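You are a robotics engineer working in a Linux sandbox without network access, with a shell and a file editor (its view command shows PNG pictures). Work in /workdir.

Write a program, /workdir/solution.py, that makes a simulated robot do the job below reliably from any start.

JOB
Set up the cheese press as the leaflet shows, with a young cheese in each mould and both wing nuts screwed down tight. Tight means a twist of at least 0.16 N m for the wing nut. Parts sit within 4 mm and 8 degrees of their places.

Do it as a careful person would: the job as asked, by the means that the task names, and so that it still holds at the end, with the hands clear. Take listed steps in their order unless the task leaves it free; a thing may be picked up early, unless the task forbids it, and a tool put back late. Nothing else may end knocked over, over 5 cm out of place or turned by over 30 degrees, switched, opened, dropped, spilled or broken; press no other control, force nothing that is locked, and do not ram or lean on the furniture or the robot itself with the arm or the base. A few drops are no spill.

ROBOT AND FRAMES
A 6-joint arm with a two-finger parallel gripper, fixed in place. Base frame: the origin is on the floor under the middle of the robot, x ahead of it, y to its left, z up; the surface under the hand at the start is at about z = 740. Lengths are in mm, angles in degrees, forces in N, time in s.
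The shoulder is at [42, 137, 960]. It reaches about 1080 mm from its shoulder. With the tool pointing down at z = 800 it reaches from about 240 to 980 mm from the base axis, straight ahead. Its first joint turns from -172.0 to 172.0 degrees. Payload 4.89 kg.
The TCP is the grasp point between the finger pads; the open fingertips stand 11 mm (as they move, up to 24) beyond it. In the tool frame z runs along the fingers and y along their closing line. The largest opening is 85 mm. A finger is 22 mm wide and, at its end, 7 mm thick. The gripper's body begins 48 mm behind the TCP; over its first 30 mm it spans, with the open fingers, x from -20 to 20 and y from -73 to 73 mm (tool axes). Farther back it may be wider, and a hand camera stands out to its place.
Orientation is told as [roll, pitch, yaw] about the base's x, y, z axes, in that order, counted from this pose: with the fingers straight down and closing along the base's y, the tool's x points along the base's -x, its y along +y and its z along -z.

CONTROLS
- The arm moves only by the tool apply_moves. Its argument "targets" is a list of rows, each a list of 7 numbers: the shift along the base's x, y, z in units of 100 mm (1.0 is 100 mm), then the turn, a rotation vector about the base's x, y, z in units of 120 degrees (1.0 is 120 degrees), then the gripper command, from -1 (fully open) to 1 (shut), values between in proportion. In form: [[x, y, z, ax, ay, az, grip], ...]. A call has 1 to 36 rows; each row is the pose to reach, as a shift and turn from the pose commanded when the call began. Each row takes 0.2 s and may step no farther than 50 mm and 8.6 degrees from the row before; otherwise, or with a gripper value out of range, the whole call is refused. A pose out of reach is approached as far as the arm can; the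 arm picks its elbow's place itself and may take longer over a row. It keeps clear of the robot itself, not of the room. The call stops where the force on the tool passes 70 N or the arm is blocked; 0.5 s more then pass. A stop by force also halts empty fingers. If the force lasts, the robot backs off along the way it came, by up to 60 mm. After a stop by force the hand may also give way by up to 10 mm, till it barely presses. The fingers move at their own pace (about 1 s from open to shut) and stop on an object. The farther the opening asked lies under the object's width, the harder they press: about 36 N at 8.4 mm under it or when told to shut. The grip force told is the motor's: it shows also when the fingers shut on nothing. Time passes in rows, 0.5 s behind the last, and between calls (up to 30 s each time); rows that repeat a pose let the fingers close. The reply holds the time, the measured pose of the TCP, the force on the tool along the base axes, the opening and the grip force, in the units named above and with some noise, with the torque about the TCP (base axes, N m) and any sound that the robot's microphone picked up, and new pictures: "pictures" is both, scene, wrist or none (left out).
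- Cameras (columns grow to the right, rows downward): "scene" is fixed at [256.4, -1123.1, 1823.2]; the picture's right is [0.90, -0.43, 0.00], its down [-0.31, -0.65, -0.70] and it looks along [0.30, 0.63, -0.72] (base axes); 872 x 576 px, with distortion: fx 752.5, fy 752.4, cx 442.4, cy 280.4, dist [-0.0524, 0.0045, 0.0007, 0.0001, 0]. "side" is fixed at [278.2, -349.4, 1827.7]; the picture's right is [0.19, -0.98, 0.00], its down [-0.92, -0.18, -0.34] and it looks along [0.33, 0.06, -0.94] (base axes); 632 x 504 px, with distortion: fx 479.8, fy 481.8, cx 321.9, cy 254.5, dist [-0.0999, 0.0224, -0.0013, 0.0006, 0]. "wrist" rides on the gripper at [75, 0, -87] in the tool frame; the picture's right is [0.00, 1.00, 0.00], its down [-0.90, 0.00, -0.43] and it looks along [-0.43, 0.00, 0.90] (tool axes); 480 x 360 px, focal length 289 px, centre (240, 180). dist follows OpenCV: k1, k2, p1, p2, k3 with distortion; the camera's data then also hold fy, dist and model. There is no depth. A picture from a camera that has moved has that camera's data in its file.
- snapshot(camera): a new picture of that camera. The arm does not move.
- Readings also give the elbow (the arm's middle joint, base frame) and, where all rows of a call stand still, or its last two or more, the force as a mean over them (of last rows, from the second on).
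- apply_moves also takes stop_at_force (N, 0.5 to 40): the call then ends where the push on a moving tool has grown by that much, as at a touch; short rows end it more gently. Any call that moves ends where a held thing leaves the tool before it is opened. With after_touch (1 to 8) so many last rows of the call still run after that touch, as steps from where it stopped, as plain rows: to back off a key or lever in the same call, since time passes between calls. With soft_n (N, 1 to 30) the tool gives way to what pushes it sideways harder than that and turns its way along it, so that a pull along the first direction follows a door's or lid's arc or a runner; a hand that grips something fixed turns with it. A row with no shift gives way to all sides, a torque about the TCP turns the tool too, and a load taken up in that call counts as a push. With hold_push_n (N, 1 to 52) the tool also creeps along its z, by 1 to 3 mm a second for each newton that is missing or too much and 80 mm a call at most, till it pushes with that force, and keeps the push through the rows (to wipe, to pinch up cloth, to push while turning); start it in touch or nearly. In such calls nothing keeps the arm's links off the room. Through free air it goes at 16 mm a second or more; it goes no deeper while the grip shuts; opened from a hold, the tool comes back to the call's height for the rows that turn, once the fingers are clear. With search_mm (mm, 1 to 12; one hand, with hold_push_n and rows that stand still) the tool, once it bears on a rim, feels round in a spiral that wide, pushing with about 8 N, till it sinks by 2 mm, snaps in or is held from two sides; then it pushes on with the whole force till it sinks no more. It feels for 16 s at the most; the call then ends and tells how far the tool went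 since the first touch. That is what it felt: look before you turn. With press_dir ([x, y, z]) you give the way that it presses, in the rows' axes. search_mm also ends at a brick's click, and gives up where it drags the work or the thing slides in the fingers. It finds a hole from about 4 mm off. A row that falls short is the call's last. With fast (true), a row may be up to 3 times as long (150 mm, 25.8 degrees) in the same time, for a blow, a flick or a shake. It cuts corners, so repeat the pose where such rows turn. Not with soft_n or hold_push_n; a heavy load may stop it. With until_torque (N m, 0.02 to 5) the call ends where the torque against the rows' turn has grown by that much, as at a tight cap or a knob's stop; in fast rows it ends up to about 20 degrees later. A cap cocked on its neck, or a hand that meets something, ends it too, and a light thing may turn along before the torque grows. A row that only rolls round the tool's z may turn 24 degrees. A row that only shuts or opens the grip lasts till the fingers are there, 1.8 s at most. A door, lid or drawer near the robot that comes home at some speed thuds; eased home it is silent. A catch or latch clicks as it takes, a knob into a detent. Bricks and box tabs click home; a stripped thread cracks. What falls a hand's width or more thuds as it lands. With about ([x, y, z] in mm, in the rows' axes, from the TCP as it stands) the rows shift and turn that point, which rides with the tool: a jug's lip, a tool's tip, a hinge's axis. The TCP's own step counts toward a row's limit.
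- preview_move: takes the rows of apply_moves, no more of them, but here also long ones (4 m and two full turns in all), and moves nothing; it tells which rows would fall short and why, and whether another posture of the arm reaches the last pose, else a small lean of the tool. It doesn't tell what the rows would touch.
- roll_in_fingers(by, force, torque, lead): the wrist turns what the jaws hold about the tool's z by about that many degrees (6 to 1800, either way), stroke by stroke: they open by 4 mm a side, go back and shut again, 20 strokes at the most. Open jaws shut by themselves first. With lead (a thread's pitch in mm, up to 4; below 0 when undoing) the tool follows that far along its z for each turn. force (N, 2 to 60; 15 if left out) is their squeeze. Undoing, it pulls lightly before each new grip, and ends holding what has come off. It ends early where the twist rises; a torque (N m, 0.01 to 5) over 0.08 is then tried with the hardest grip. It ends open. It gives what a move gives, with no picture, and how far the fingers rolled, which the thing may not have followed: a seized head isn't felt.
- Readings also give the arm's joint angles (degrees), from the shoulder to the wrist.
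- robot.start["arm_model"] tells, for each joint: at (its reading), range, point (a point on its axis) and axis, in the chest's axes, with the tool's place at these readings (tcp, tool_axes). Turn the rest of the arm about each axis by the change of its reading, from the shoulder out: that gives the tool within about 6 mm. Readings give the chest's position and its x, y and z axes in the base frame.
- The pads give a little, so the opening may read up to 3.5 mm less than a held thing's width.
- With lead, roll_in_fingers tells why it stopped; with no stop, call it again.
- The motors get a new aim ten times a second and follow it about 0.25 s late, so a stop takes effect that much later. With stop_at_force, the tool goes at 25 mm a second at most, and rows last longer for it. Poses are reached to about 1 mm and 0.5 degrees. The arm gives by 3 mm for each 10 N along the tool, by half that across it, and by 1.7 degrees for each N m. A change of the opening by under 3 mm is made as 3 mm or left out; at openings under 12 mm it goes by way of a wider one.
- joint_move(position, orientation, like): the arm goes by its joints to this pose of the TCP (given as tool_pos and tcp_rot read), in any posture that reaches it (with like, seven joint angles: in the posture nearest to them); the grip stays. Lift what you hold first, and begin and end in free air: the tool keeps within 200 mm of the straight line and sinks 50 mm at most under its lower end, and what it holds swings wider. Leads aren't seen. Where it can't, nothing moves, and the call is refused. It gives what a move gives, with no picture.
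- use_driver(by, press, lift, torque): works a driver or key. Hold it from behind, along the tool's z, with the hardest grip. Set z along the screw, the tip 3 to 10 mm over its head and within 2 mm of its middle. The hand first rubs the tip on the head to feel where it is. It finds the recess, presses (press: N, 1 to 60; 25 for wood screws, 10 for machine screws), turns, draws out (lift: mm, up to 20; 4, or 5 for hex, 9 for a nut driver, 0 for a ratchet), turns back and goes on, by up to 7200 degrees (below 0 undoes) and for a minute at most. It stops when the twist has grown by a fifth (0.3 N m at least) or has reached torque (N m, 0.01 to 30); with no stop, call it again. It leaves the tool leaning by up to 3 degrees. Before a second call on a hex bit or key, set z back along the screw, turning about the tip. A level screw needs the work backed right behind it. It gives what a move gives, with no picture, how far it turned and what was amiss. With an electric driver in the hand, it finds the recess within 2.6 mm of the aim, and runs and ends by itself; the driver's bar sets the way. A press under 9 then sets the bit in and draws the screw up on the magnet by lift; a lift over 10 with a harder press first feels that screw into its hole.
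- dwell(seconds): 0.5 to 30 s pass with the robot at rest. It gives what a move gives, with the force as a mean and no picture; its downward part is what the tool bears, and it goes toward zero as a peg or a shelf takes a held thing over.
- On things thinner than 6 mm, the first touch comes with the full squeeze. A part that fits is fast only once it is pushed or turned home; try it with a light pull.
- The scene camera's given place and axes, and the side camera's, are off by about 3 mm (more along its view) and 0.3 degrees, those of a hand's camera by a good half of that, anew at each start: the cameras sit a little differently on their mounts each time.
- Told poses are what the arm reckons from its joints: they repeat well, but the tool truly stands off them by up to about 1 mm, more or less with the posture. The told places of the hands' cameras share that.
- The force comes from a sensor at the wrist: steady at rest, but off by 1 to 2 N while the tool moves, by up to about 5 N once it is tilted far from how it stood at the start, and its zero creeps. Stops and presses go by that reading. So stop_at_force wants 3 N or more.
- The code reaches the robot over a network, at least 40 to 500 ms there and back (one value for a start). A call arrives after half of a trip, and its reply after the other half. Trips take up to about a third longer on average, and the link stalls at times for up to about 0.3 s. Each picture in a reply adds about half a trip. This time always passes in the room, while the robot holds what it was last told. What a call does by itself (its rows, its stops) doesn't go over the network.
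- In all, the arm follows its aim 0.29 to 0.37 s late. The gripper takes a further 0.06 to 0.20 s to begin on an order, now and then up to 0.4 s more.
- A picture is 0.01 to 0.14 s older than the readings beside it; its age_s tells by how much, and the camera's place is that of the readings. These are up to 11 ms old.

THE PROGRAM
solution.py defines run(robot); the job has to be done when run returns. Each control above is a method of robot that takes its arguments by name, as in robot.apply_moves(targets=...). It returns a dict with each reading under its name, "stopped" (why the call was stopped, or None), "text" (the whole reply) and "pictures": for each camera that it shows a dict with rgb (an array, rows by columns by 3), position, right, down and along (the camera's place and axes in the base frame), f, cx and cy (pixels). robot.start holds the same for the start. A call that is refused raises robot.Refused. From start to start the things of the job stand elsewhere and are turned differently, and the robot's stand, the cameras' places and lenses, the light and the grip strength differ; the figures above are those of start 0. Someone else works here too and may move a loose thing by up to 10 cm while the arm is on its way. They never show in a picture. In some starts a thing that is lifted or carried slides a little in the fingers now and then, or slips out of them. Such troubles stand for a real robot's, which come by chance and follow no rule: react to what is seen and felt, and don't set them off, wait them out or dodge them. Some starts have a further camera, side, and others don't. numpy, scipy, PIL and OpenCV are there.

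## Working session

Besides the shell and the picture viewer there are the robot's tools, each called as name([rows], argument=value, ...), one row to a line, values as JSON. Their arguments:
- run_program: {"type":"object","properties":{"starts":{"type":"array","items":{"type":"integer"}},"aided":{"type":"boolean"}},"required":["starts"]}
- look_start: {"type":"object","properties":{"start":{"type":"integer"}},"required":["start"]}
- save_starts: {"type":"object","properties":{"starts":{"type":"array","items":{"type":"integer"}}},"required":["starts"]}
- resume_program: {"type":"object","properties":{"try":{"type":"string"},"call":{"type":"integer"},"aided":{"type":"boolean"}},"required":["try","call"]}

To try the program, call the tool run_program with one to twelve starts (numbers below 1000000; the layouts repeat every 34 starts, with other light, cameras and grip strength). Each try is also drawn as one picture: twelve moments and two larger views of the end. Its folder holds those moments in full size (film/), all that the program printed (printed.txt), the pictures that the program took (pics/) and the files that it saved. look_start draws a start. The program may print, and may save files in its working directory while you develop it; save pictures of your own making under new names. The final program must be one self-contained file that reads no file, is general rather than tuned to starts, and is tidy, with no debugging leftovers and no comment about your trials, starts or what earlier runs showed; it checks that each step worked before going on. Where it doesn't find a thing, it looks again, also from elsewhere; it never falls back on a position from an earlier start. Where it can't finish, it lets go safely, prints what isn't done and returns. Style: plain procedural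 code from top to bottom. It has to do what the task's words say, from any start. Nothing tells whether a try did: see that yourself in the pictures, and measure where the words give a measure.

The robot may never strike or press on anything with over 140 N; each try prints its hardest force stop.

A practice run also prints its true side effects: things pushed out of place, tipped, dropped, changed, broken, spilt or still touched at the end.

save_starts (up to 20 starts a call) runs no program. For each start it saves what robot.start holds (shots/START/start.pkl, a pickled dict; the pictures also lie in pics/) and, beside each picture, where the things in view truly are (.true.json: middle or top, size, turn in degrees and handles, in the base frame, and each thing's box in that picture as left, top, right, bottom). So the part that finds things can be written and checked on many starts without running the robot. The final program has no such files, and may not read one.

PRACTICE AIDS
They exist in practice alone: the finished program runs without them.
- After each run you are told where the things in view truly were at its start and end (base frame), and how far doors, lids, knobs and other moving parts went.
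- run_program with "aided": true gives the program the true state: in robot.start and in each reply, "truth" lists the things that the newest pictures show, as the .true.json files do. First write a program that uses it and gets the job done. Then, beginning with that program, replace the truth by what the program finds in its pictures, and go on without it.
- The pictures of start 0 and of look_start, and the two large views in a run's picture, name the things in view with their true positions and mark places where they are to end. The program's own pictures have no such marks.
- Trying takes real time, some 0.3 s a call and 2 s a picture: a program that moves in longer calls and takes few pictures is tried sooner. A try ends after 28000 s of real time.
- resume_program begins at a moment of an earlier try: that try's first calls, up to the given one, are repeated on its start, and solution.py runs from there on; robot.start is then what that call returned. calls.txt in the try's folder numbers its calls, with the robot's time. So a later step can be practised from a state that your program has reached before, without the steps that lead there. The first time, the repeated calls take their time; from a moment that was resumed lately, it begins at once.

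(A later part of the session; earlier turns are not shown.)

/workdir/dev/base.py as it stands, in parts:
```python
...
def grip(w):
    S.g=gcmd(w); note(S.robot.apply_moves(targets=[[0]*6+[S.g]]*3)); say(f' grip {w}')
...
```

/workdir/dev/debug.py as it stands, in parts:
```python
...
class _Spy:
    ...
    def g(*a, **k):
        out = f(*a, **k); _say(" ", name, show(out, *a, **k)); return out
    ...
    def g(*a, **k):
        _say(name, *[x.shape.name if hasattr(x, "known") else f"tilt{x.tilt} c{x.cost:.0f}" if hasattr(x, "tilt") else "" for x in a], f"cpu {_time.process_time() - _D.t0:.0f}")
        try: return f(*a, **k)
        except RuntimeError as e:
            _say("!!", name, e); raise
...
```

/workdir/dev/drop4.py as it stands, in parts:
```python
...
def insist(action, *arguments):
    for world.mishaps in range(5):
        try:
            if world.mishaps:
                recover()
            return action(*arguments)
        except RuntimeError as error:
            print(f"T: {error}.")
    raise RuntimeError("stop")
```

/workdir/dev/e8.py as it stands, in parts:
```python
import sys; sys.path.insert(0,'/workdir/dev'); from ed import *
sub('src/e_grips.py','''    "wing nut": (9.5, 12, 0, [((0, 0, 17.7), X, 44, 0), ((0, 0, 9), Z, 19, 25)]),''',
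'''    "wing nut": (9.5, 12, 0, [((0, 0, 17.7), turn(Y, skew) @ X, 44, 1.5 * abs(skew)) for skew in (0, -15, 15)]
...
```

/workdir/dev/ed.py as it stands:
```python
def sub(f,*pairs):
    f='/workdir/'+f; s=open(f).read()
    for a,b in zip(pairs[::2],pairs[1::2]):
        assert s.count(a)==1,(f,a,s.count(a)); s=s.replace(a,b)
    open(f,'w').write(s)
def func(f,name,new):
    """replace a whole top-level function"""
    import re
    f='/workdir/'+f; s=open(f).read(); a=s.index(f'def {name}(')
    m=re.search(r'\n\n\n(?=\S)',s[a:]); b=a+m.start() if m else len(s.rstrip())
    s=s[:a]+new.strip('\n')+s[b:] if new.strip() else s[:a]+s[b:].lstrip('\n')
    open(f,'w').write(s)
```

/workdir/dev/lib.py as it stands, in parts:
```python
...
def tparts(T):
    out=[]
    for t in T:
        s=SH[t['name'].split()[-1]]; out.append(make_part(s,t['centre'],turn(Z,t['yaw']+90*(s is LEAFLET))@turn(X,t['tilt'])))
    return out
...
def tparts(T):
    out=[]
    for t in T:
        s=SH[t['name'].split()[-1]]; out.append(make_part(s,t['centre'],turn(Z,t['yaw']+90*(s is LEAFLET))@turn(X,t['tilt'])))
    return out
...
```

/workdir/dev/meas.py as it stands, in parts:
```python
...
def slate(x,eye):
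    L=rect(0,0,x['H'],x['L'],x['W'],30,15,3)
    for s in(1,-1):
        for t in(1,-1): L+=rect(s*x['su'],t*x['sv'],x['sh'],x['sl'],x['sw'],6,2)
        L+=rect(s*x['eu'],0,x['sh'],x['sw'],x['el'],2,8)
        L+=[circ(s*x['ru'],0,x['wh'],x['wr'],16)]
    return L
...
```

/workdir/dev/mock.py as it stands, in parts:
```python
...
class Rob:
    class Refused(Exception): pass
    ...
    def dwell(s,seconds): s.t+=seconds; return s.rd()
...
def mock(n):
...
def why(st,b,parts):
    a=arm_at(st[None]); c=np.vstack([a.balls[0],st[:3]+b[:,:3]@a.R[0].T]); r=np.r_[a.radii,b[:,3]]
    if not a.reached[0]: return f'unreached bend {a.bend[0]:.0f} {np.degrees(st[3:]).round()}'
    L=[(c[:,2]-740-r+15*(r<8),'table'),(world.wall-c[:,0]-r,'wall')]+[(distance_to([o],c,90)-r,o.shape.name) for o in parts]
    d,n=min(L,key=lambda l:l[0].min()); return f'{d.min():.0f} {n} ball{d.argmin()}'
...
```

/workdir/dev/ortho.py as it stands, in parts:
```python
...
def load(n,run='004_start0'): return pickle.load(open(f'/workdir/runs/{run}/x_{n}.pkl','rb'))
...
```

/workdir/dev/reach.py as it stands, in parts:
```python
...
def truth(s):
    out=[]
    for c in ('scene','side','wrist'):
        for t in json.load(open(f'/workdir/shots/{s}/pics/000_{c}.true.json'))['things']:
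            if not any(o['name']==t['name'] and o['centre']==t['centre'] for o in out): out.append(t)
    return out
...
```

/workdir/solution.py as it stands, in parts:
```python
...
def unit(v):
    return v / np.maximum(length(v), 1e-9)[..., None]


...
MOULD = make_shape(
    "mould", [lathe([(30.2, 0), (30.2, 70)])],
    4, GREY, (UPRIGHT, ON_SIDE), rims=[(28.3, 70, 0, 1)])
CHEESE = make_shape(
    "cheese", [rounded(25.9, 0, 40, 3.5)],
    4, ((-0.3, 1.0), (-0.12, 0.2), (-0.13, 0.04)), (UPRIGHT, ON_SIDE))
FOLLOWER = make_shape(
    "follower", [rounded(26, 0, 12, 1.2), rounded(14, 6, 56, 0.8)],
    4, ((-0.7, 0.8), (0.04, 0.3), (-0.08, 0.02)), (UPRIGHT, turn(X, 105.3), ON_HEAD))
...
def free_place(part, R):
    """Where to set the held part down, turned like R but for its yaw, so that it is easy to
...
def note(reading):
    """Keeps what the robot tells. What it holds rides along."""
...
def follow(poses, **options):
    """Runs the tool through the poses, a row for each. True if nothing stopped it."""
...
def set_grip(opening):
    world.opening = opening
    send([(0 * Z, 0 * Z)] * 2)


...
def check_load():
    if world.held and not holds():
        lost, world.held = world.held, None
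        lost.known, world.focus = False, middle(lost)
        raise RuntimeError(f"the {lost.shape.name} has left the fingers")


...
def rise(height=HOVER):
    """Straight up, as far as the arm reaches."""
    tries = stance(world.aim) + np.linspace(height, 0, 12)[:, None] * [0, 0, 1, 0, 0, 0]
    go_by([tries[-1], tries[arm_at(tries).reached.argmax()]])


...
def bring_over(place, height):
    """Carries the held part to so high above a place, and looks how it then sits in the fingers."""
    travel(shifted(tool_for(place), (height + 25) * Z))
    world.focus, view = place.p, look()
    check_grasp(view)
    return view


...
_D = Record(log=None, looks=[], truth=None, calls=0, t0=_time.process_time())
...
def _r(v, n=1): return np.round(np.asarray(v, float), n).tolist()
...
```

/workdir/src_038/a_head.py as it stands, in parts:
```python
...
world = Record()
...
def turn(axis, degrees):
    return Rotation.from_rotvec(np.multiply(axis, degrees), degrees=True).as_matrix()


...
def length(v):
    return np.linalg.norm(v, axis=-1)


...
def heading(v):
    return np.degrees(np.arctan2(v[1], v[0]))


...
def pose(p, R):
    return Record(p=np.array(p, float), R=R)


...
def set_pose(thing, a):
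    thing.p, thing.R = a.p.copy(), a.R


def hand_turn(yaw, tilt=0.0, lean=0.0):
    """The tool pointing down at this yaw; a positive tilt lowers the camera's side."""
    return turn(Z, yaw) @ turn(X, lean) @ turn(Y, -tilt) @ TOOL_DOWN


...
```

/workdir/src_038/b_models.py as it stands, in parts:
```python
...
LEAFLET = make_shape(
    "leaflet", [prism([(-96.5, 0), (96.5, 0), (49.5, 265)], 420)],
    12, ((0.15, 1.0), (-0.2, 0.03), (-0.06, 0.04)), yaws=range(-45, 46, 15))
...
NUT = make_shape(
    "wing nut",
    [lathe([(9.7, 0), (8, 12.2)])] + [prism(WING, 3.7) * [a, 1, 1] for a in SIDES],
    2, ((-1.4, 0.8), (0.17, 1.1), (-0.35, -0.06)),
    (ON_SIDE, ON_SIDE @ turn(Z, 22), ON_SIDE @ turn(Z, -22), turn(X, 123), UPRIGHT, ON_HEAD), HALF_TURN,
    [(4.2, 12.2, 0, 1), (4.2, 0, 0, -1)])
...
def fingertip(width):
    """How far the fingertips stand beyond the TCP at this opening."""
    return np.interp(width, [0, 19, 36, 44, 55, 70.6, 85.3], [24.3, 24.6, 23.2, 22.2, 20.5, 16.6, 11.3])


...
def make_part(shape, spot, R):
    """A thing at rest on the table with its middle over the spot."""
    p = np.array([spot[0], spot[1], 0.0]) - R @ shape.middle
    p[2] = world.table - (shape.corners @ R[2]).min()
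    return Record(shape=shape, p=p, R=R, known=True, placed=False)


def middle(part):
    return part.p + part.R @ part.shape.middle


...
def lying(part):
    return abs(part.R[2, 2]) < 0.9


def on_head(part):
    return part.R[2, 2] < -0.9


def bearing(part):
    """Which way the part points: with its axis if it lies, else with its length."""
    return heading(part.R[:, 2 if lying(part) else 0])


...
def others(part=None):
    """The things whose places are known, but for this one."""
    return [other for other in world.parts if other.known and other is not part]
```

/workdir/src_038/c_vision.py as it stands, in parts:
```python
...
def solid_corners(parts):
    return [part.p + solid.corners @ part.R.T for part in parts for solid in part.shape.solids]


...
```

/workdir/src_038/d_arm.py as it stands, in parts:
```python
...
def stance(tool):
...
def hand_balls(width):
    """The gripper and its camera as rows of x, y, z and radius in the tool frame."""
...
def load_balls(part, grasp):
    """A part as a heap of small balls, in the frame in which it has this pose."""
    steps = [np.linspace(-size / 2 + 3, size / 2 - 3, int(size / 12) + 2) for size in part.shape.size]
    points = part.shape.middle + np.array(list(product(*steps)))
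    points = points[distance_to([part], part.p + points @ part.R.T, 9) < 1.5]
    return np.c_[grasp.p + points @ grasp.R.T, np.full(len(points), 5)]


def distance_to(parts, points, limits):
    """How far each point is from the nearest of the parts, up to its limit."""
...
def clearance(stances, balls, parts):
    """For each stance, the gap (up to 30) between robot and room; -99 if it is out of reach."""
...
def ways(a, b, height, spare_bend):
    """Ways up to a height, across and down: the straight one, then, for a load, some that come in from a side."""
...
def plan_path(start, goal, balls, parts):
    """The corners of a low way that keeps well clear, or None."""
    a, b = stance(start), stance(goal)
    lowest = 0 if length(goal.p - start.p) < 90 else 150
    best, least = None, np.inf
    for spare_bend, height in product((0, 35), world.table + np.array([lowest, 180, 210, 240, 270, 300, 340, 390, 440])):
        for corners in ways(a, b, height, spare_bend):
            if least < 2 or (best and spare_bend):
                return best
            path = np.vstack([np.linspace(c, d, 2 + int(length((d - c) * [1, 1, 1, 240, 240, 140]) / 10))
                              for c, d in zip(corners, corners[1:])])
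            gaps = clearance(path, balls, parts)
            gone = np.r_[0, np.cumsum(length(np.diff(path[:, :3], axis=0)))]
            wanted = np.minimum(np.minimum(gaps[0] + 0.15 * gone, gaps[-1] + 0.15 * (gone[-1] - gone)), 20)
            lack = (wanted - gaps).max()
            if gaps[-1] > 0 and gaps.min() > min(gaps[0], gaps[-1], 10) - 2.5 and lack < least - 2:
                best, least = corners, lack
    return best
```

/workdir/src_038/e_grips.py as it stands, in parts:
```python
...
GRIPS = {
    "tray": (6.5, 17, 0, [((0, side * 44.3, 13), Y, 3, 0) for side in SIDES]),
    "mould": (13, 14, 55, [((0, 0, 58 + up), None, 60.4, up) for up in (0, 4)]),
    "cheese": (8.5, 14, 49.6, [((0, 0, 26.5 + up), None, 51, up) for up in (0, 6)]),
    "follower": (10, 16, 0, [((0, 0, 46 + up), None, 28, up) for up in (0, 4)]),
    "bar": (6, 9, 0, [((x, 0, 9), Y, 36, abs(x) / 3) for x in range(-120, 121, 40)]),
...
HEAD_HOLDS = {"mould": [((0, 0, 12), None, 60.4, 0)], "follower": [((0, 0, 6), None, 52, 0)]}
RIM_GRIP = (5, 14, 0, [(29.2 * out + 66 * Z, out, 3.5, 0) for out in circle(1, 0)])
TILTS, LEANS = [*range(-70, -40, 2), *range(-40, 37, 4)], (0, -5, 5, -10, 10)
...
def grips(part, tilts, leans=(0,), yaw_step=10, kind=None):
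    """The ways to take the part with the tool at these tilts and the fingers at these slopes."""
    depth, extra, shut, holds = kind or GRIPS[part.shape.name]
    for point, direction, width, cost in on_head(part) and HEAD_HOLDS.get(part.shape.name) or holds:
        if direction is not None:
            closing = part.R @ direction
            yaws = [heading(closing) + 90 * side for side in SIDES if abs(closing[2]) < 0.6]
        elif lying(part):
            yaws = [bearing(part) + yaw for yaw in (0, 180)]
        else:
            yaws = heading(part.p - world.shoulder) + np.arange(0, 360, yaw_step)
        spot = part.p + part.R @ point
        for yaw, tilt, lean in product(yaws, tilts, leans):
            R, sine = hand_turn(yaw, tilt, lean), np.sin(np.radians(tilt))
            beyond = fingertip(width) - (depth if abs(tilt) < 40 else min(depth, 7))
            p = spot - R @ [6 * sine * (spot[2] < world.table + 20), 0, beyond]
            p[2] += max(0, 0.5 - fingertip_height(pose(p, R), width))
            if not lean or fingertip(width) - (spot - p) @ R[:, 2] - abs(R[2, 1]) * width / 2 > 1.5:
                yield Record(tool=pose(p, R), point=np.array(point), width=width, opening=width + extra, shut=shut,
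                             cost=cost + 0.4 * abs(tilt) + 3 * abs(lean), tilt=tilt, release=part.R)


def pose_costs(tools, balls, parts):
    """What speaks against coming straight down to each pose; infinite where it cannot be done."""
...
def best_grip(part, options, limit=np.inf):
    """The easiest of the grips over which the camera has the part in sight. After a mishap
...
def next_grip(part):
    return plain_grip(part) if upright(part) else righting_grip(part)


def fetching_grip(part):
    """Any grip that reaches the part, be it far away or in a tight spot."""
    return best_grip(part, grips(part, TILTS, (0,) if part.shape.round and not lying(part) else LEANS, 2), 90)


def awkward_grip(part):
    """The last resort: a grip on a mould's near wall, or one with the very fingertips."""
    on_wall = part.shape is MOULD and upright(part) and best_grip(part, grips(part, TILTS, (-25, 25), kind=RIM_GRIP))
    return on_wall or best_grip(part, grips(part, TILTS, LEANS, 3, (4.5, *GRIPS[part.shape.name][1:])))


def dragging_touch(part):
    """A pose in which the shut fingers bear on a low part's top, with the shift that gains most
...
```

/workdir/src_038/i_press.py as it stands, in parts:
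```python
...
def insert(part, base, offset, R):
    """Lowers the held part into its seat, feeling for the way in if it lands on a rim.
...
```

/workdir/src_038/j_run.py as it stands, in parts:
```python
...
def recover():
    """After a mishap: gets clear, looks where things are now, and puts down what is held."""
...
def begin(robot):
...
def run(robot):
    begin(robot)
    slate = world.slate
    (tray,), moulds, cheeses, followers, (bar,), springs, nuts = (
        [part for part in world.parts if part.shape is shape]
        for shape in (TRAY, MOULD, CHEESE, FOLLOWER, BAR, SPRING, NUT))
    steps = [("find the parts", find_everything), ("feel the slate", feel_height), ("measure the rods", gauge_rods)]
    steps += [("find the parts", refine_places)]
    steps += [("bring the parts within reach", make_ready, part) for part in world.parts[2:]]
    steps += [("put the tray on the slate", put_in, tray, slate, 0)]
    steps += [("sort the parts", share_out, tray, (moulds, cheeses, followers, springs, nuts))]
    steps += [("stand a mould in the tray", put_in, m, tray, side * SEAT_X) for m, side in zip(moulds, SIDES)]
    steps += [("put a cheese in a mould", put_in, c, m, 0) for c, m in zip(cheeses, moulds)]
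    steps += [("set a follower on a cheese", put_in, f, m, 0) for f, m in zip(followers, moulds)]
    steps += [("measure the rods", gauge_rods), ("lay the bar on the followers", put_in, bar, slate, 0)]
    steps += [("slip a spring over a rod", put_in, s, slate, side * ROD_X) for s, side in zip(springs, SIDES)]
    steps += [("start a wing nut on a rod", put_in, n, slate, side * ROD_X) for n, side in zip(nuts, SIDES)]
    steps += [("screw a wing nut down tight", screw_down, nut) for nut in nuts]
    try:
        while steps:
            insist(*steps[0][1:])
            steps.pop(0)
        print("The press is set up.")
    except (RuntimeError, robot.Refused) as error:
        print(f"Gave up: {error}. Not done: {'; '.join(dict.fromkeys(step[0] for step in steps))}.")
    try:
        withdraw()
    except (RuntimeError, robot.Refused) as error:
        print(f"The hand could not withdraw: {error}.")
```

```bash
cd /workdir/dev; cat > far.py <<'E'
from lib import *
import collections
def setup(n):
    st=pickle.load(open(f'/workdir/shots/{n}/start.pkl','rb')); sol.begin(Record(start=st)); P=tparts(truth(n))
    LF=pickle.load(open('/workdir/dev/leaflets.pkl','rb'))
    if n%34 in LF: P=[p for p in P if p.shape is not LEAFLET]+[Record(shape=LEAFLET,p=np.array([*LF[n%34][0][:2],740.]),R=LF[n%34][1],known=True,placed=False)]
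    if not any(p.shape is LEAFLET for p in P):
        P.append(make_part(LEAFLET,[max(887,P[0].p[0]+270),P[0].p[1]-370],turn(Z,-8)))
        while distance_to([P[-1]],np.vstack(solid_corners(P[:-1])),50).min()<15: P[-1].p[0]+=10
    for w in world.parts:
        k=[i for i,p in enumerate(P) if p.shape is w.shape][0]; set_pose(w,P.pop(k)); w.known=True
    world.wall=max(np.vstack(solid_corners(others()))[:,0].max()+25,max(p.p[0] for p in others())+110)
    world.area=ConvexHull([p.p[:2] for p in others() if p.shape is not LEAFLET]).equations
def cases(n,count=6,near=780):
    setup(n); rng=np.random.default_rng(n)
    for i,part in enumerate(world.parts):
        if i<4 or length((part.p-world.shoulder)[:2])<near: continue
        home=pose(part.p,part.R); m=middle(part)
        for k in range(count):
            for _ in range(50):
                rest=part.shape.rests[0 if part.shape is NUT else 1]
                set_pose(part,make_part(part.shape,m+rng.normal(0,35,3),turn(Z,rng.uniform(0,360))@rest))
                if distance_to(others(part),load_balls(part,part)[:,:3],9).min()>3: break
            yield part
        set_pose(part,home)
if __name__=='__main__':
    C=collections.Counter(); bad=[]
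    for n in map(int,sys.argv[1:]):
        for part in cases(n):
            how='next' if next_grip(part) else 'fetch' if fetching_grip(part) else ('drag' if dragging_touch(part) else '')+('awk' if awkward_grip(part) else '') or 'NONE'
            C[part.shape.name,how]+=1
            if how in('NONE','drag'):
                d=(middle(part)-world.shoulder); bad.append((n,part.shape.name[-4:],how,round(length(d[:2])),round((bearing(part)-heading(d)+180)%360-180),round(distance_to(others(part),load_balls(part,part)[:,:3],200).min())))
    pickle.dump((C,bad),open(f'/tmp/far{sys.argv[1]}.pkl','wb'))
E
export OMP_NUM_THREADS=1; (timeout 560 python3 far.py $(seq 0 2 33) &  timeout 560 python3 far.py $(seq 1 2 33); wait); cat > farsum.py <<'E'
import pickle
a,b=[pickle.load(open(f'/tmp/far{k}.pkl','rb')) for k in (0,1)]
C=a[0]+b[0]
for n in sorted({k[0] for k in C}): print(n,{k[1]:v for k,v in C.items() if k[0]==n})
print(' '.join(','.join(map(str,x)) for x in sorted(a[1]+b[1],key=lambda x:x[1:4])))
E
python3 farsum.py
```

```text
cheese {'next': 83, 'fetch': 45, 'drag': 6, 'NONE': 4}
follower {'fetch': 75, 'next': 28, 'drag': 12, 'dragawk': 2, 'NONE': 27}
mould {'next': 46, 'fetch': 27, 'drag': 10, 'NONE': 13}
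spring {'next': 80, 'drag': 11, 'fetch': 63, 'dragawk': 2, 'NONE': 6}
wing nut {'next': 119, 'fetch': 77, 'NONE': 1, 'dragawk': 1}
18, nut,NONE,1021,11,48 19,eese,NONE,1038,-76,106 19,eese,NONE,1061,-112,121 19,eese,NONE,1062,57,138 19,eese,NONE,1069,-66,151 8,eese,drag,792,162,5 23,eese,drag,971,-85,125 9,eese,drag,996,94,46 9,eese,drag,997,-103,68 2,eese,drag,1007,-107,106 9,eese,drag,1012,103,96 11,ould,NONE,1012,-76,43 3,ould,NONE,1039,-8,98 3,ould,NONE,1047,61,133 30,ould,NONE,1048,-127,36 11,ould,NONE,1048,161,85 11,ould,NONE,1051,75,95 11,ould,NONE,1059,-115,82 25,ould,NONE,1075,-152,115 30,ould,NONE,1078,158,90 30,ould,NONE,1082,112,118 30,ould,NONE,1094,-83,143 30,ould,NONE,1122,95,129 30,ould,NONE,1129,-162,155 15,ould,drag,827,-82,9 25,ould,drag,974,79,35 3,ould,drag,994,-61,49 25,ould,drag,997,75,40 25,ould,drag,999,30,36 18,ould,drag,1017,75,84 11,ould,drag,1019,64,54 3,ould,drag,1022,-13,77 3,ould,drag,1037,97,101 18,ould,drag,1053,129,139 1,ower,NONE,1028,37,72 13,ower,NONE,1029,-151,6 22,ower,NONE,1035,71,17 31,ower,NONE,1038,90,47 31,ower,NONE,1042,46,45 31,ower,NONE,1044,-88,39 22,ower,NONE,1045,-100,33 30,ower,NONE,1046,54,80 1,ower,NONE,1046,-133,88 18,ower,NONE,1047,-170,94 1,ower,NONE,1047,-31,81 18,ower,NONE,1049,17,83 22,ower,NONE,1052,68,28 18,ower,NONE,1055,74,87 13,ower,NONE,1055,159,3 31,ower,NONE,1055,-179,78 13,ower,NONE,1056,25,5 18,ower,NONE,1058,-47,103 18,ower,NONE,1064,99,112 31,ower,NONE,1066,-127,89 1,ower,NONE,1068,68,106 31,ower,NONE,1076,-60,79 18,ower,NONE,1077,134,115 1,ower,NONE,1079,-145,126 1,ower,NONE,1087,22,125 22,ower,NONE,1088,-174,65 22,ower,NONE,1149,168,129 10,ower,drag,893,-165,9 9,ower,drag,894,-22,9 20,ower,drag,988,-79,131 30,ower,drag,990,28,34 21,ower,drag,990,97,21 20,ower,drag,994,-29,123 20,ower,drag,1017,62,146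 30,ower,drag,1020,-48,69 20,ower,drag,1021,-91,151 27,ower,drag,1022,-9,89 13,ower,drag,1029,-66,24 15,ower,drag,1030,-82,110 25,ring,NONE,1045,-61,25 13,ring,NONE,1062,24,65 13,ring,NONE,1069,8,47 13,ring,NONE,1078,149,35 13,ring,NONE,1110,2,87 13,ring,NONE,1110,167,59 21,ring,drag,781,-55,7 4,ring,drag,793,104,6 18,ring,drag,798,120,11 11,ring,drag,804,-88,4 24,ring,drag,811,-111,10 15,ring,drag,834,-63,10 31,ring,drag,899,99,11 31,ring,drag,937,-117,9 25,ring,drag,986,-128,28 9,ring,drag,988,-73,111 13,ring,drag,1016,72,14
```

```bash
cd /workdir; cat > /tmp/e.py <<'E'
import sys; sys.path.insert(0,'/workdir/dev')
from ed import *
sub('src/e_grips.py','''RIM_GRIP = (5,''','''END_GRIPS = {"mould": (-19, 14, 65, [((0, 0, 35), Z, 70, 20)]),
             "cheese": (-11, 14, 38.2, [((0, 0, 20), Z, 40, 20)]),
             "follower": (-3, 22, 0, [((0, 0, 28), Z, 56, 20)])}
RIM_GRIP = (5,''',
'''            if not lean or fingertip(width) - (spot - p) @ R[:, 2] - abs(R[2, 1]) * width / 2 > 1.5:
''','''            overlap = fingertip(width) - (spot - p) @ R[:, 2] - abs(R[2, 1]) * width / 2 * (not rolls(part))
            if not lean or overlap > min(1.5, depth - 3):
''')
func('src/e_grips.py','fetching_grip','''def fetching_grip(part):
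    """Any grip that reaches the part, be it far away or in a tight spot. One that has toppled
    may also be taken by its foot or from end to end."""
    name = part.shape.name
    if not rolls(part):
        return best_grip(part, grips(part, TILTS, (0,) if part.shape.round else LEANS, 2), 90)
    kinds = [GRIPS[name], END_GRIPS.get(name), name in HEAD_HOLDS and (*GRIPS[name][:3], HEAD_HOLDS[name])]
    return best_grip(part, (g for kind in kinds if kind for g in grips(part, TILTS, range(-30, 31, 6), kind=kind)), 150)
''')
sub('src/b_models.py','''def on_head(part):''','''def rolls(part):
    return part.shape.round and lying(part)


def on_head(part):''')
E
python3 /tmp/e.py; cd dev; export OMP_NUM_THREADS=1; (timeout 560 python3 far.py $(seq 0 2 33) &  timeout 560 python3 far.py $(seq 1 2 33); wait); python3 farsum.py
```

```text
cheese {'next': 83, 'fetch': 55}
follower {'fetch': 99, 'next': 28, 'NONE': 17}
mould {'next': 46, 'fetch': 39, 'NONE': 10, 'awk': 1}
spring {'next': 80, 'drag': 6, 'fetch': 71, 'NONE': 5}
wing nut {'next': 119, 'fetch': 77, 'NONE': 1, 'dragawk': 1}
18, nut,NONE,1021,11,48 3,ould,NONE,1039,-8,98 3,ould,NONE,1047,61,133 11,ould,NONE,1048,161,85 11,ould,NONE,1051,75,95 25,ould,NONE,1075,-152,115 30,ould,NONE,1078,158,90 30,ould,NONE,1082,112,118 30,ould,NONE,1094,-83,143 30,ould,NONE,1122,95,129 30,ould,NONE,1129,-162,155 31,ower,NONE,1038,90,47 31,ower,NONE,1044,-88,39 22,ower,NONE,1045,-100,33 1,ower,NONE,1046,-133,88 18,ower,NONE,1049,17,83 18,ower,NONE,1055,74,87 13,ower,NONE,1055,159,3 31,ower,NONE,1055,-179,78 18,ower,NONE,1058,-47,103 18,ower,NONE,1064,99,112 1,ower,NONE,1068,68,106 31,ower,NONE,1076,-60,79 18,ower,NONE,1077,134,115 1,ower,NONE,1079,-145,126 1,ower,NONE,1087,22,125 22,ower,NONE,1088,-174,65 22,ower,NONE,1149,168,129 25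,ring,NONE,1045,-61,25 13,ring,NONE,1069,8,47 13,ring,NONE,1078,149,35 13,ring,NONE,1110,2,87 13,ring,NONE,1110,167,59 21,ring,drag,781,-55,7 4,ring,drag,793,104,6 18,ring,drag,798,120,11 11,ring,drag,804,-88,4 15,ring,drag,834,-63,10 31,ring,drag,899,99,11
```

```bash
cd /workdir/dev; cat > t45.py <<'E'
from lib import *
sys.argv=sys.argv[:1]
import far
far.setup(22); print(world.shoulder)
import itertools
best=[]
for az in (30,):
  for dy in range(-90,91,15):
    row=[]
    for tilt in (-70,-60,-50,-40,40):
        R=hand_turn(az+dy+(180 if tilt<0 else 0),tilt); r=np.arange(850,1120,5)
        T=[pose([*(world.shoulder[:2]+k*turn(Z,az)[:2,0]),770],R) for k in r]
        c=pose_costs(T,hand_balls(60),[]) if setattr(world,'wall',2000) is None else 0
        row.append(r[np.isfinite(c)].max() if np.isfinite(c).any() else 0)
    print(dy,row)
E
OMP_NUM_THREADS=1 python3 t45.py | sed 's/np.int64//g'; H=1 OMP_NUM_THREADS=1 python3 mock.py 1 13 18 22 30 31 | cut -c1-250
```

```text
[ 60.1   0.1 960.1]
-90 [0, (895), (905), (910), (910)]
-75 [0, (945), (950), (950), (950)]
-60 [0, (980), (985), (980), (980)]
-45 [0, (1010), (1015), (1010), (1010)]
-30 [0, 0, (1040), (1030), (1030)]
-15 [0, 0, 0, 0, (1045)]
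0 [0, 0, (895), (1000), (1055)]
15 [0, 0, (1065), (1050), (1050)]
30 [0, (1050), (1050), (1040), (1040)]
45 [0, (1030), (1030), (1020), (1020)]
60 [0, (1000), (995), (990), (990)]
75 [0, (950), (950), (950), (950)]
90 [(860), (880), (895), (900), (900)]
1 sim 480s calls 193 pics 84 cpu 9 ower:-54L0>0/w28/c26/g10  nut:0L0>32/w44/c19/g17  nut:0L0>32/w44/c19/g17
13 sim 571s calls 230 pics 100 cpu 14 bar:-16L0>0/w36/c6/g17 ower:36L0>0/w28/c14/g14 ring:-52L0>0/w20/c21/g3  nut:20L0>90/w19/c33/g9  nut:30L0>0/w44/c12/g4  nut:30L0>0/w44/c12/g18
18 sim 539s calls 217 pics 94 cpu 16 ould:-16L0>0/w60/c6/g30 ower:-58L0>0/w28/c23/g5  nut:-24L5>90/w44/c47/g4  nut:0L0>32/w44/c19/g11  nut:30L0>0/w44/c12/g10 bar:0L0>0/w36/c0/g4
22 sim 544s calls 216 pics 95 cpu 20 bar:-20L0>0/w36/c8/g13 ower:-60L10>0/w28/c58/g1 [10s] ring:28L0>0/w20/c11/g27  nut:0L0>32/w44/c19/g11  nut:30L0>0/w44/c12/g8
30 sim 539s calls 217 pics 94 cpu 10 ould:-24L25>0/w4/c85/g13 ower:20L0>0/w28/c8/g23  nut:-20L0>90/w44/c8/g4  nut:30L0>0/w44/c12/g18  nut:0L0>32/w44/c19/g17
31 sim 502s calls 202 pics 89 cpu 9 ower:-58L0>0/w28/c23/g10  nut:-28L0>90/w44/c11/g5  nut:30L0>0/w44/c12/g18  nut:0L0>32/w44/c19/g17
 nut 21 [150. 243. 243. 243. 243.] via 12
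bar 8 [239.  239.5 240.  240.  240. ] via 4
eese 12 [164. 164. 164. 164. 164.] via 12
ould 14 [150. 150. 180. 180. 210.] via 11
ower 18 [183.5 185.  185.  279.  440. ] via 14
ring 13 [252. 252. 252. 252. 440.] via 11
tray 6 [150. 240. 240. 240. 240.] via 1
```

```bash
cd /workdir/dev; cat > t46.py <<'E'
import sys; A=sys.argv[1:]; sys.argv=sys.argv[:1]
import mock
from mock import *
P2=sol.plan_path
def p3(start,goal,balls,parts):
    c=P2(start,goal,balls,parts)
    if world.held and c and max(x[2] for x in c)>740+300:
        a,b=stance(start),stance(goal); print(world.held.shape.name,a[:3].round(),np.degrees(a[3:]).round(),b[:3].round(),np.degrees(b[3:]).round())
        for h in 740+np.array([150,210,270,340,440]):
            cs=next(ways(a,b,h,0)); path=np.vstack([np.linspace(c,d,20) for c,d in zip(cs,cs[1:])]); g=clearance(path,balls,parts); k=g.argmin(); print('     ',h,k,path[k,:3].round(),why(path[k],balls,parts), g[[0,5,10,19,25,30,35,39,59]].round())
    return c
sol.plan_path=p3
for n in A: mock(int(n))
E
OMP_NUM_THREADS=1 python3 t46.py 22 13 1 31 18| cut -c1-200
```

```text
follower [980. 509. 830.] [-60.  88. 168.] [694. 156. 825.] [ 56. 117. -17.]
      890 28 [859. 360. 890.] -10 slate ball98 [ 1.  1.  1.  1. 24. 15. 30. 21. 20.]
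      950 0 [980. 509. 830.] 1 slate ball20 [ 1.  1.  1. 24. 30. 28. 30. 30. 20.]
      1010 0 [980. 509. 830.] 1 slate ball20 [ 1.  1. 10. 30. 30. 30. 30. 30. 20.]
      1080 0 [980. 509. 830.] 1 slate ball20 [ 1.  1. 30. 30. 30. 30. 30. 30. 20.]
      1180 31 [ 751.  286. 1180.] unreached bend 0 [  7. 105.  60.] [  1.  14.  30.  30.  30.  30. -99.  30.  20.]
22 sim 544s calls 216 pics 95 cpu 18 bar:-20L0>0/w36/c8/g13 ower:-60L10>0/w28/c58/g1 [9s] ring:28L0>0/w20/c11/g27  nut:0L0>32/w44/c19/g11  nut:30L0>0/w44/c12/g8
spring [897. 635. 804.] [-51.  81. 173.] [667. 239. 799.] [-44.  59. 152.]
      890 26 [825. 510. 890.] -18 slate ball40 [  4.   4.   4.  14. -17.   9.  30.  30.  30.]
      950 0 [897. 635. 804.] 4 slate ball21 [ 4.  4. 10. 30. 29. 13. 30. 30. 30.]
      1010 0 [897. 635. 804.] 4 slate ball21 [ 4.  4. 26. 30. 30. 30. 30. 30. 30.]
      1080 0 [897. 635. 804.] 4 slate ball21 [ 4. 11. 30. 30. 30. 30. 30. 30. 30.]
      1180 0 [897. 635. 804.] 4 slate ball21 [ 4. 29. 30. 30. 30. 30. 30. 30. 30.]
13 sim 571s calls 230 pics 100 cpu 13 bar:-16L0>0/w36/c6/g17 ower:36L0>0/w28/c14/g14 ring:-52L0>0/w20/c21/g3  nut:20L0>90/w19/c33/g9  nut:30L0>0/w44/c12/g4  nut:30L0>0/w44/c12/g18
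1 sim 480s calls 193 pics 84 cpu 8 ower:-54L0>0/w28/c26/g10  nut:0L0>32/w44/c19/g17  nut:0L0>32/w44/c19/g17
31 sim 502s calls 202 pics 89 cpu 9 ower:-58L0>0/w28/c23/g10  nut:-28L0>90/w44/c11/g5  nut:30L0>0/w44/c12/g18  nut:0L0>32/w44/c19/g17
follower [909. 596. 825.] [ -57.  104. -171.] [500. 226. 820.] [ -56.  107. -169.]
      890 24 [825. 520. 890.] -28 slate ball40 [  5.   5.   5.   5. -21.  30.  30.  30.  30.]
      950 0 [909. 596. 825.] 5 slate ball21 [ 5.  5.  5. 30. 24. 30. 30. 30. 30.]
      1010 0 [909. 596. 825.] 5 slate ball21 [ 5.  5. 17. 30. 30. 30. 30. 30. 30.]
      1080 0 [909. 596. 825.] 5 slate ball21 [ 5.  5. 30. 30. 30. 30. 30. 30. 30.]
      1180 0 [909. 596. 825.] 5 slate ball21 [ 5. 22. 30. 30. 30. 30. 30. 30. 30.]
18 sim 539s calls 217 pics 94 cpu 12 ould:-16L0>0/w60/c6/g30 ower:-58L0>0/w28/c23/g5  nut:-24L5>90/w44/c47/g4  nut:0L0>32/w44/c19/g11  nut:30L0>0/w44/c12/g10 bar:0L0>0/w36/c0/g4
```

```bash
cd /workdir; cat > /tmp/e.py <<'E'
import sys; sys.path.insert(0,'/workdir/dev')
from ed import *
sub('src/d_arm.py','''        for corners in ways(a, b, height, spare_bend):
            if least < 2 or (best and spare_bend):
''','''        toll = 0.04 * max(0, height - world.table - 150) if world.held else 0
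        for corners in ways(a, b, height, spare_bend):
            if least < toll + 2 or (best and spare_bend):
''','''            lack = (wanted - gaps).max()
''','''            lack = (wanted - gaps).max() + toll
''')
E
python3 /tmp/e.py; cd dev; export OMP_NUM_THREADS=1; (H=1 python3 mock.py $(seq 0 2 33) > m1.txt 2>&1 & H=1 python3 mock.py $(seq 1 2 33) > m2.txt 2>&1; wait); grep -h '!!\|Error\|via' m1.txt m2.txt | cut -c1-200; grep -c sim m1.txt m2.txt
```

```text
 nut 51 [150. 243. 243. 243. 243.] via 36
bar 19 [239. 240. 240. 240. 240.] via 8
eese 36 [164. 164. 164. 164. 210.] via 32
ould 38 [150. 150. 180. 180. 210.] via 31
ower 40 [184.5 185.  185.  185.  210. ] via 35
ring 36 [252. 252. 252. 252. 252.] via 28
tray 17 [150. 150. 150. 150. 240.] via 12
 nut 50 [150. 243. 243. 243. 243.] via 33
bar 20 [239.  239.5 240.  240.  240. ] via 10
eese 37 [164. 164. 164. 164. 210.] via 33
ould 37 [150. 150. 180. 180. 300.] via 30
ower 40 [184.5 185.  185.  185.  210. ] via 37
ring 34 [168. 252. 252. 252. 252.] via 25
tray 17 [150. 150. 150. 150. 150.] via 16
m1.txt:17
m2.txt:17
```

```bash
cd /workdir; cat > dev/drop5.py <<'E'

# ---- practice harness: topples parts, to try the grips on lying ones
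_F = Record(done=[], part=None, rng=None, shapes=[])
_ready, _next, _fetch, _take = make_ready, next_grip, fetching_grip, take
def _truth(part):
    r = world.robot.snapshot(camera="wrist")
    return [(_r(t["centre"], 0), t["tilt"]) for t in r["truth"] if t["name"].split()[-1] == part.shape.name.split()[-1] and t["tilt"] > 3]
def make_ready(part):
    if _F.rng is None: _F.rng = np.random.default_rng(int(abs(world.slate.p[:2]).sum() * 1000) % 100000)
    if part.shape in (MOULD, FOLLOWER, CHEESE) and not any(p is part for p in _F.done):
        _F.done.append(part)
        far = length((part.p - world.shoulder)[:2]) > 930
        if far or not any(s is part.shape for s in _F.shapes):
            if not far: _F.shapes.append(part.shape)
            take(part, next_grip(part) or fetching_grip(part) or awkward_grip(part))
            if far:
                rise(110); a = world.aim
                ax = turn(Z, _F.rng.uniform(0, 360)) @ X
                inward = unit((world.shoulder - a.p) * [1, 1, 0])
                follow([pose(a.p + 6 * k * inward, turn(ax, 7 * k) @ a.R) for k in range(1, 7)])
            else:
                place = free_place(part, part.R); bring_over(place, 25); a = world.aim
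                follow([pose(a.p, turn(a.R[:, 1], 8 * k) @ a.R) for k in range(1, 9)])
                _F.part = part
            set_grip(world.width + 12); note(world.robot.dwell(seconds=4))
            print(f"DROP {part.shape.name} far={far} call {_D.calls}")
            check_load()
    _ready(part)
def next_grip(part):
    return None if part is _F.part and rolls(part) and not world.held else _next(part)
def fetching_grip(part):
    if part is _F.part and rolls(part):
        name = part.shape.name; _F.part = None
        kind = [END_GRIPS[name], END_GRIPS[name], GRIPS[name], (*GRIPS[name][:3], HEAD_HOLDS.get(name, GRIPS[name][3]))][_F.rng.integers(4)]
        lean = _F.rng.choice([0, 6, 12, 18, 24])
        for leans in ((-lean, lean), range(-30, 31, 6)):
            g = best_grip(part, grips(part, range(-56, -35, 2), leans, kind=kind), 200)
            if g: return g
    return _fetch(part)
def take(part, grip):
    if grip and rolls(part): print(f"  take {part.shape.name} r{length((middle(part) - world.shoulder)[:2]):.0f} w{grip.width} at{grip.point[2]} tilt{grip.tilt} lean{np.degrees(np.arcsin(grip.tool.R[2, 1])):.0f} c{_D.calls}")
    _take(part, grip)
def put_in(part, base, offset): raise world.robot.Refused("enough")
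def insist(action, *arguments):
    for world.mishaps in range(5):
        try:
            if world.mishaps:
                recover()
            return action(*arguments)
        except RuntimeError as error:
            print(f"T: {error}.")
    if action is not make_ready or world.held: raise RuntimeError("stop")
    print("FAILED")
E
sed -i 's/print(f"Gave up: {error}. Not done/print(f"Gave up: {error}. Not done/' src/j_run.py; dev/build.sh d dev/drop5.py; sed -i 's/ Not done: {.; ..join(dict.fromkeys(step\[0\] for step in steps))}\.//' solution.py; grep -n "Gave up" solution.py
```

```text
1791 solution.py
1662:        print(f"Gave up: {error}.")
```

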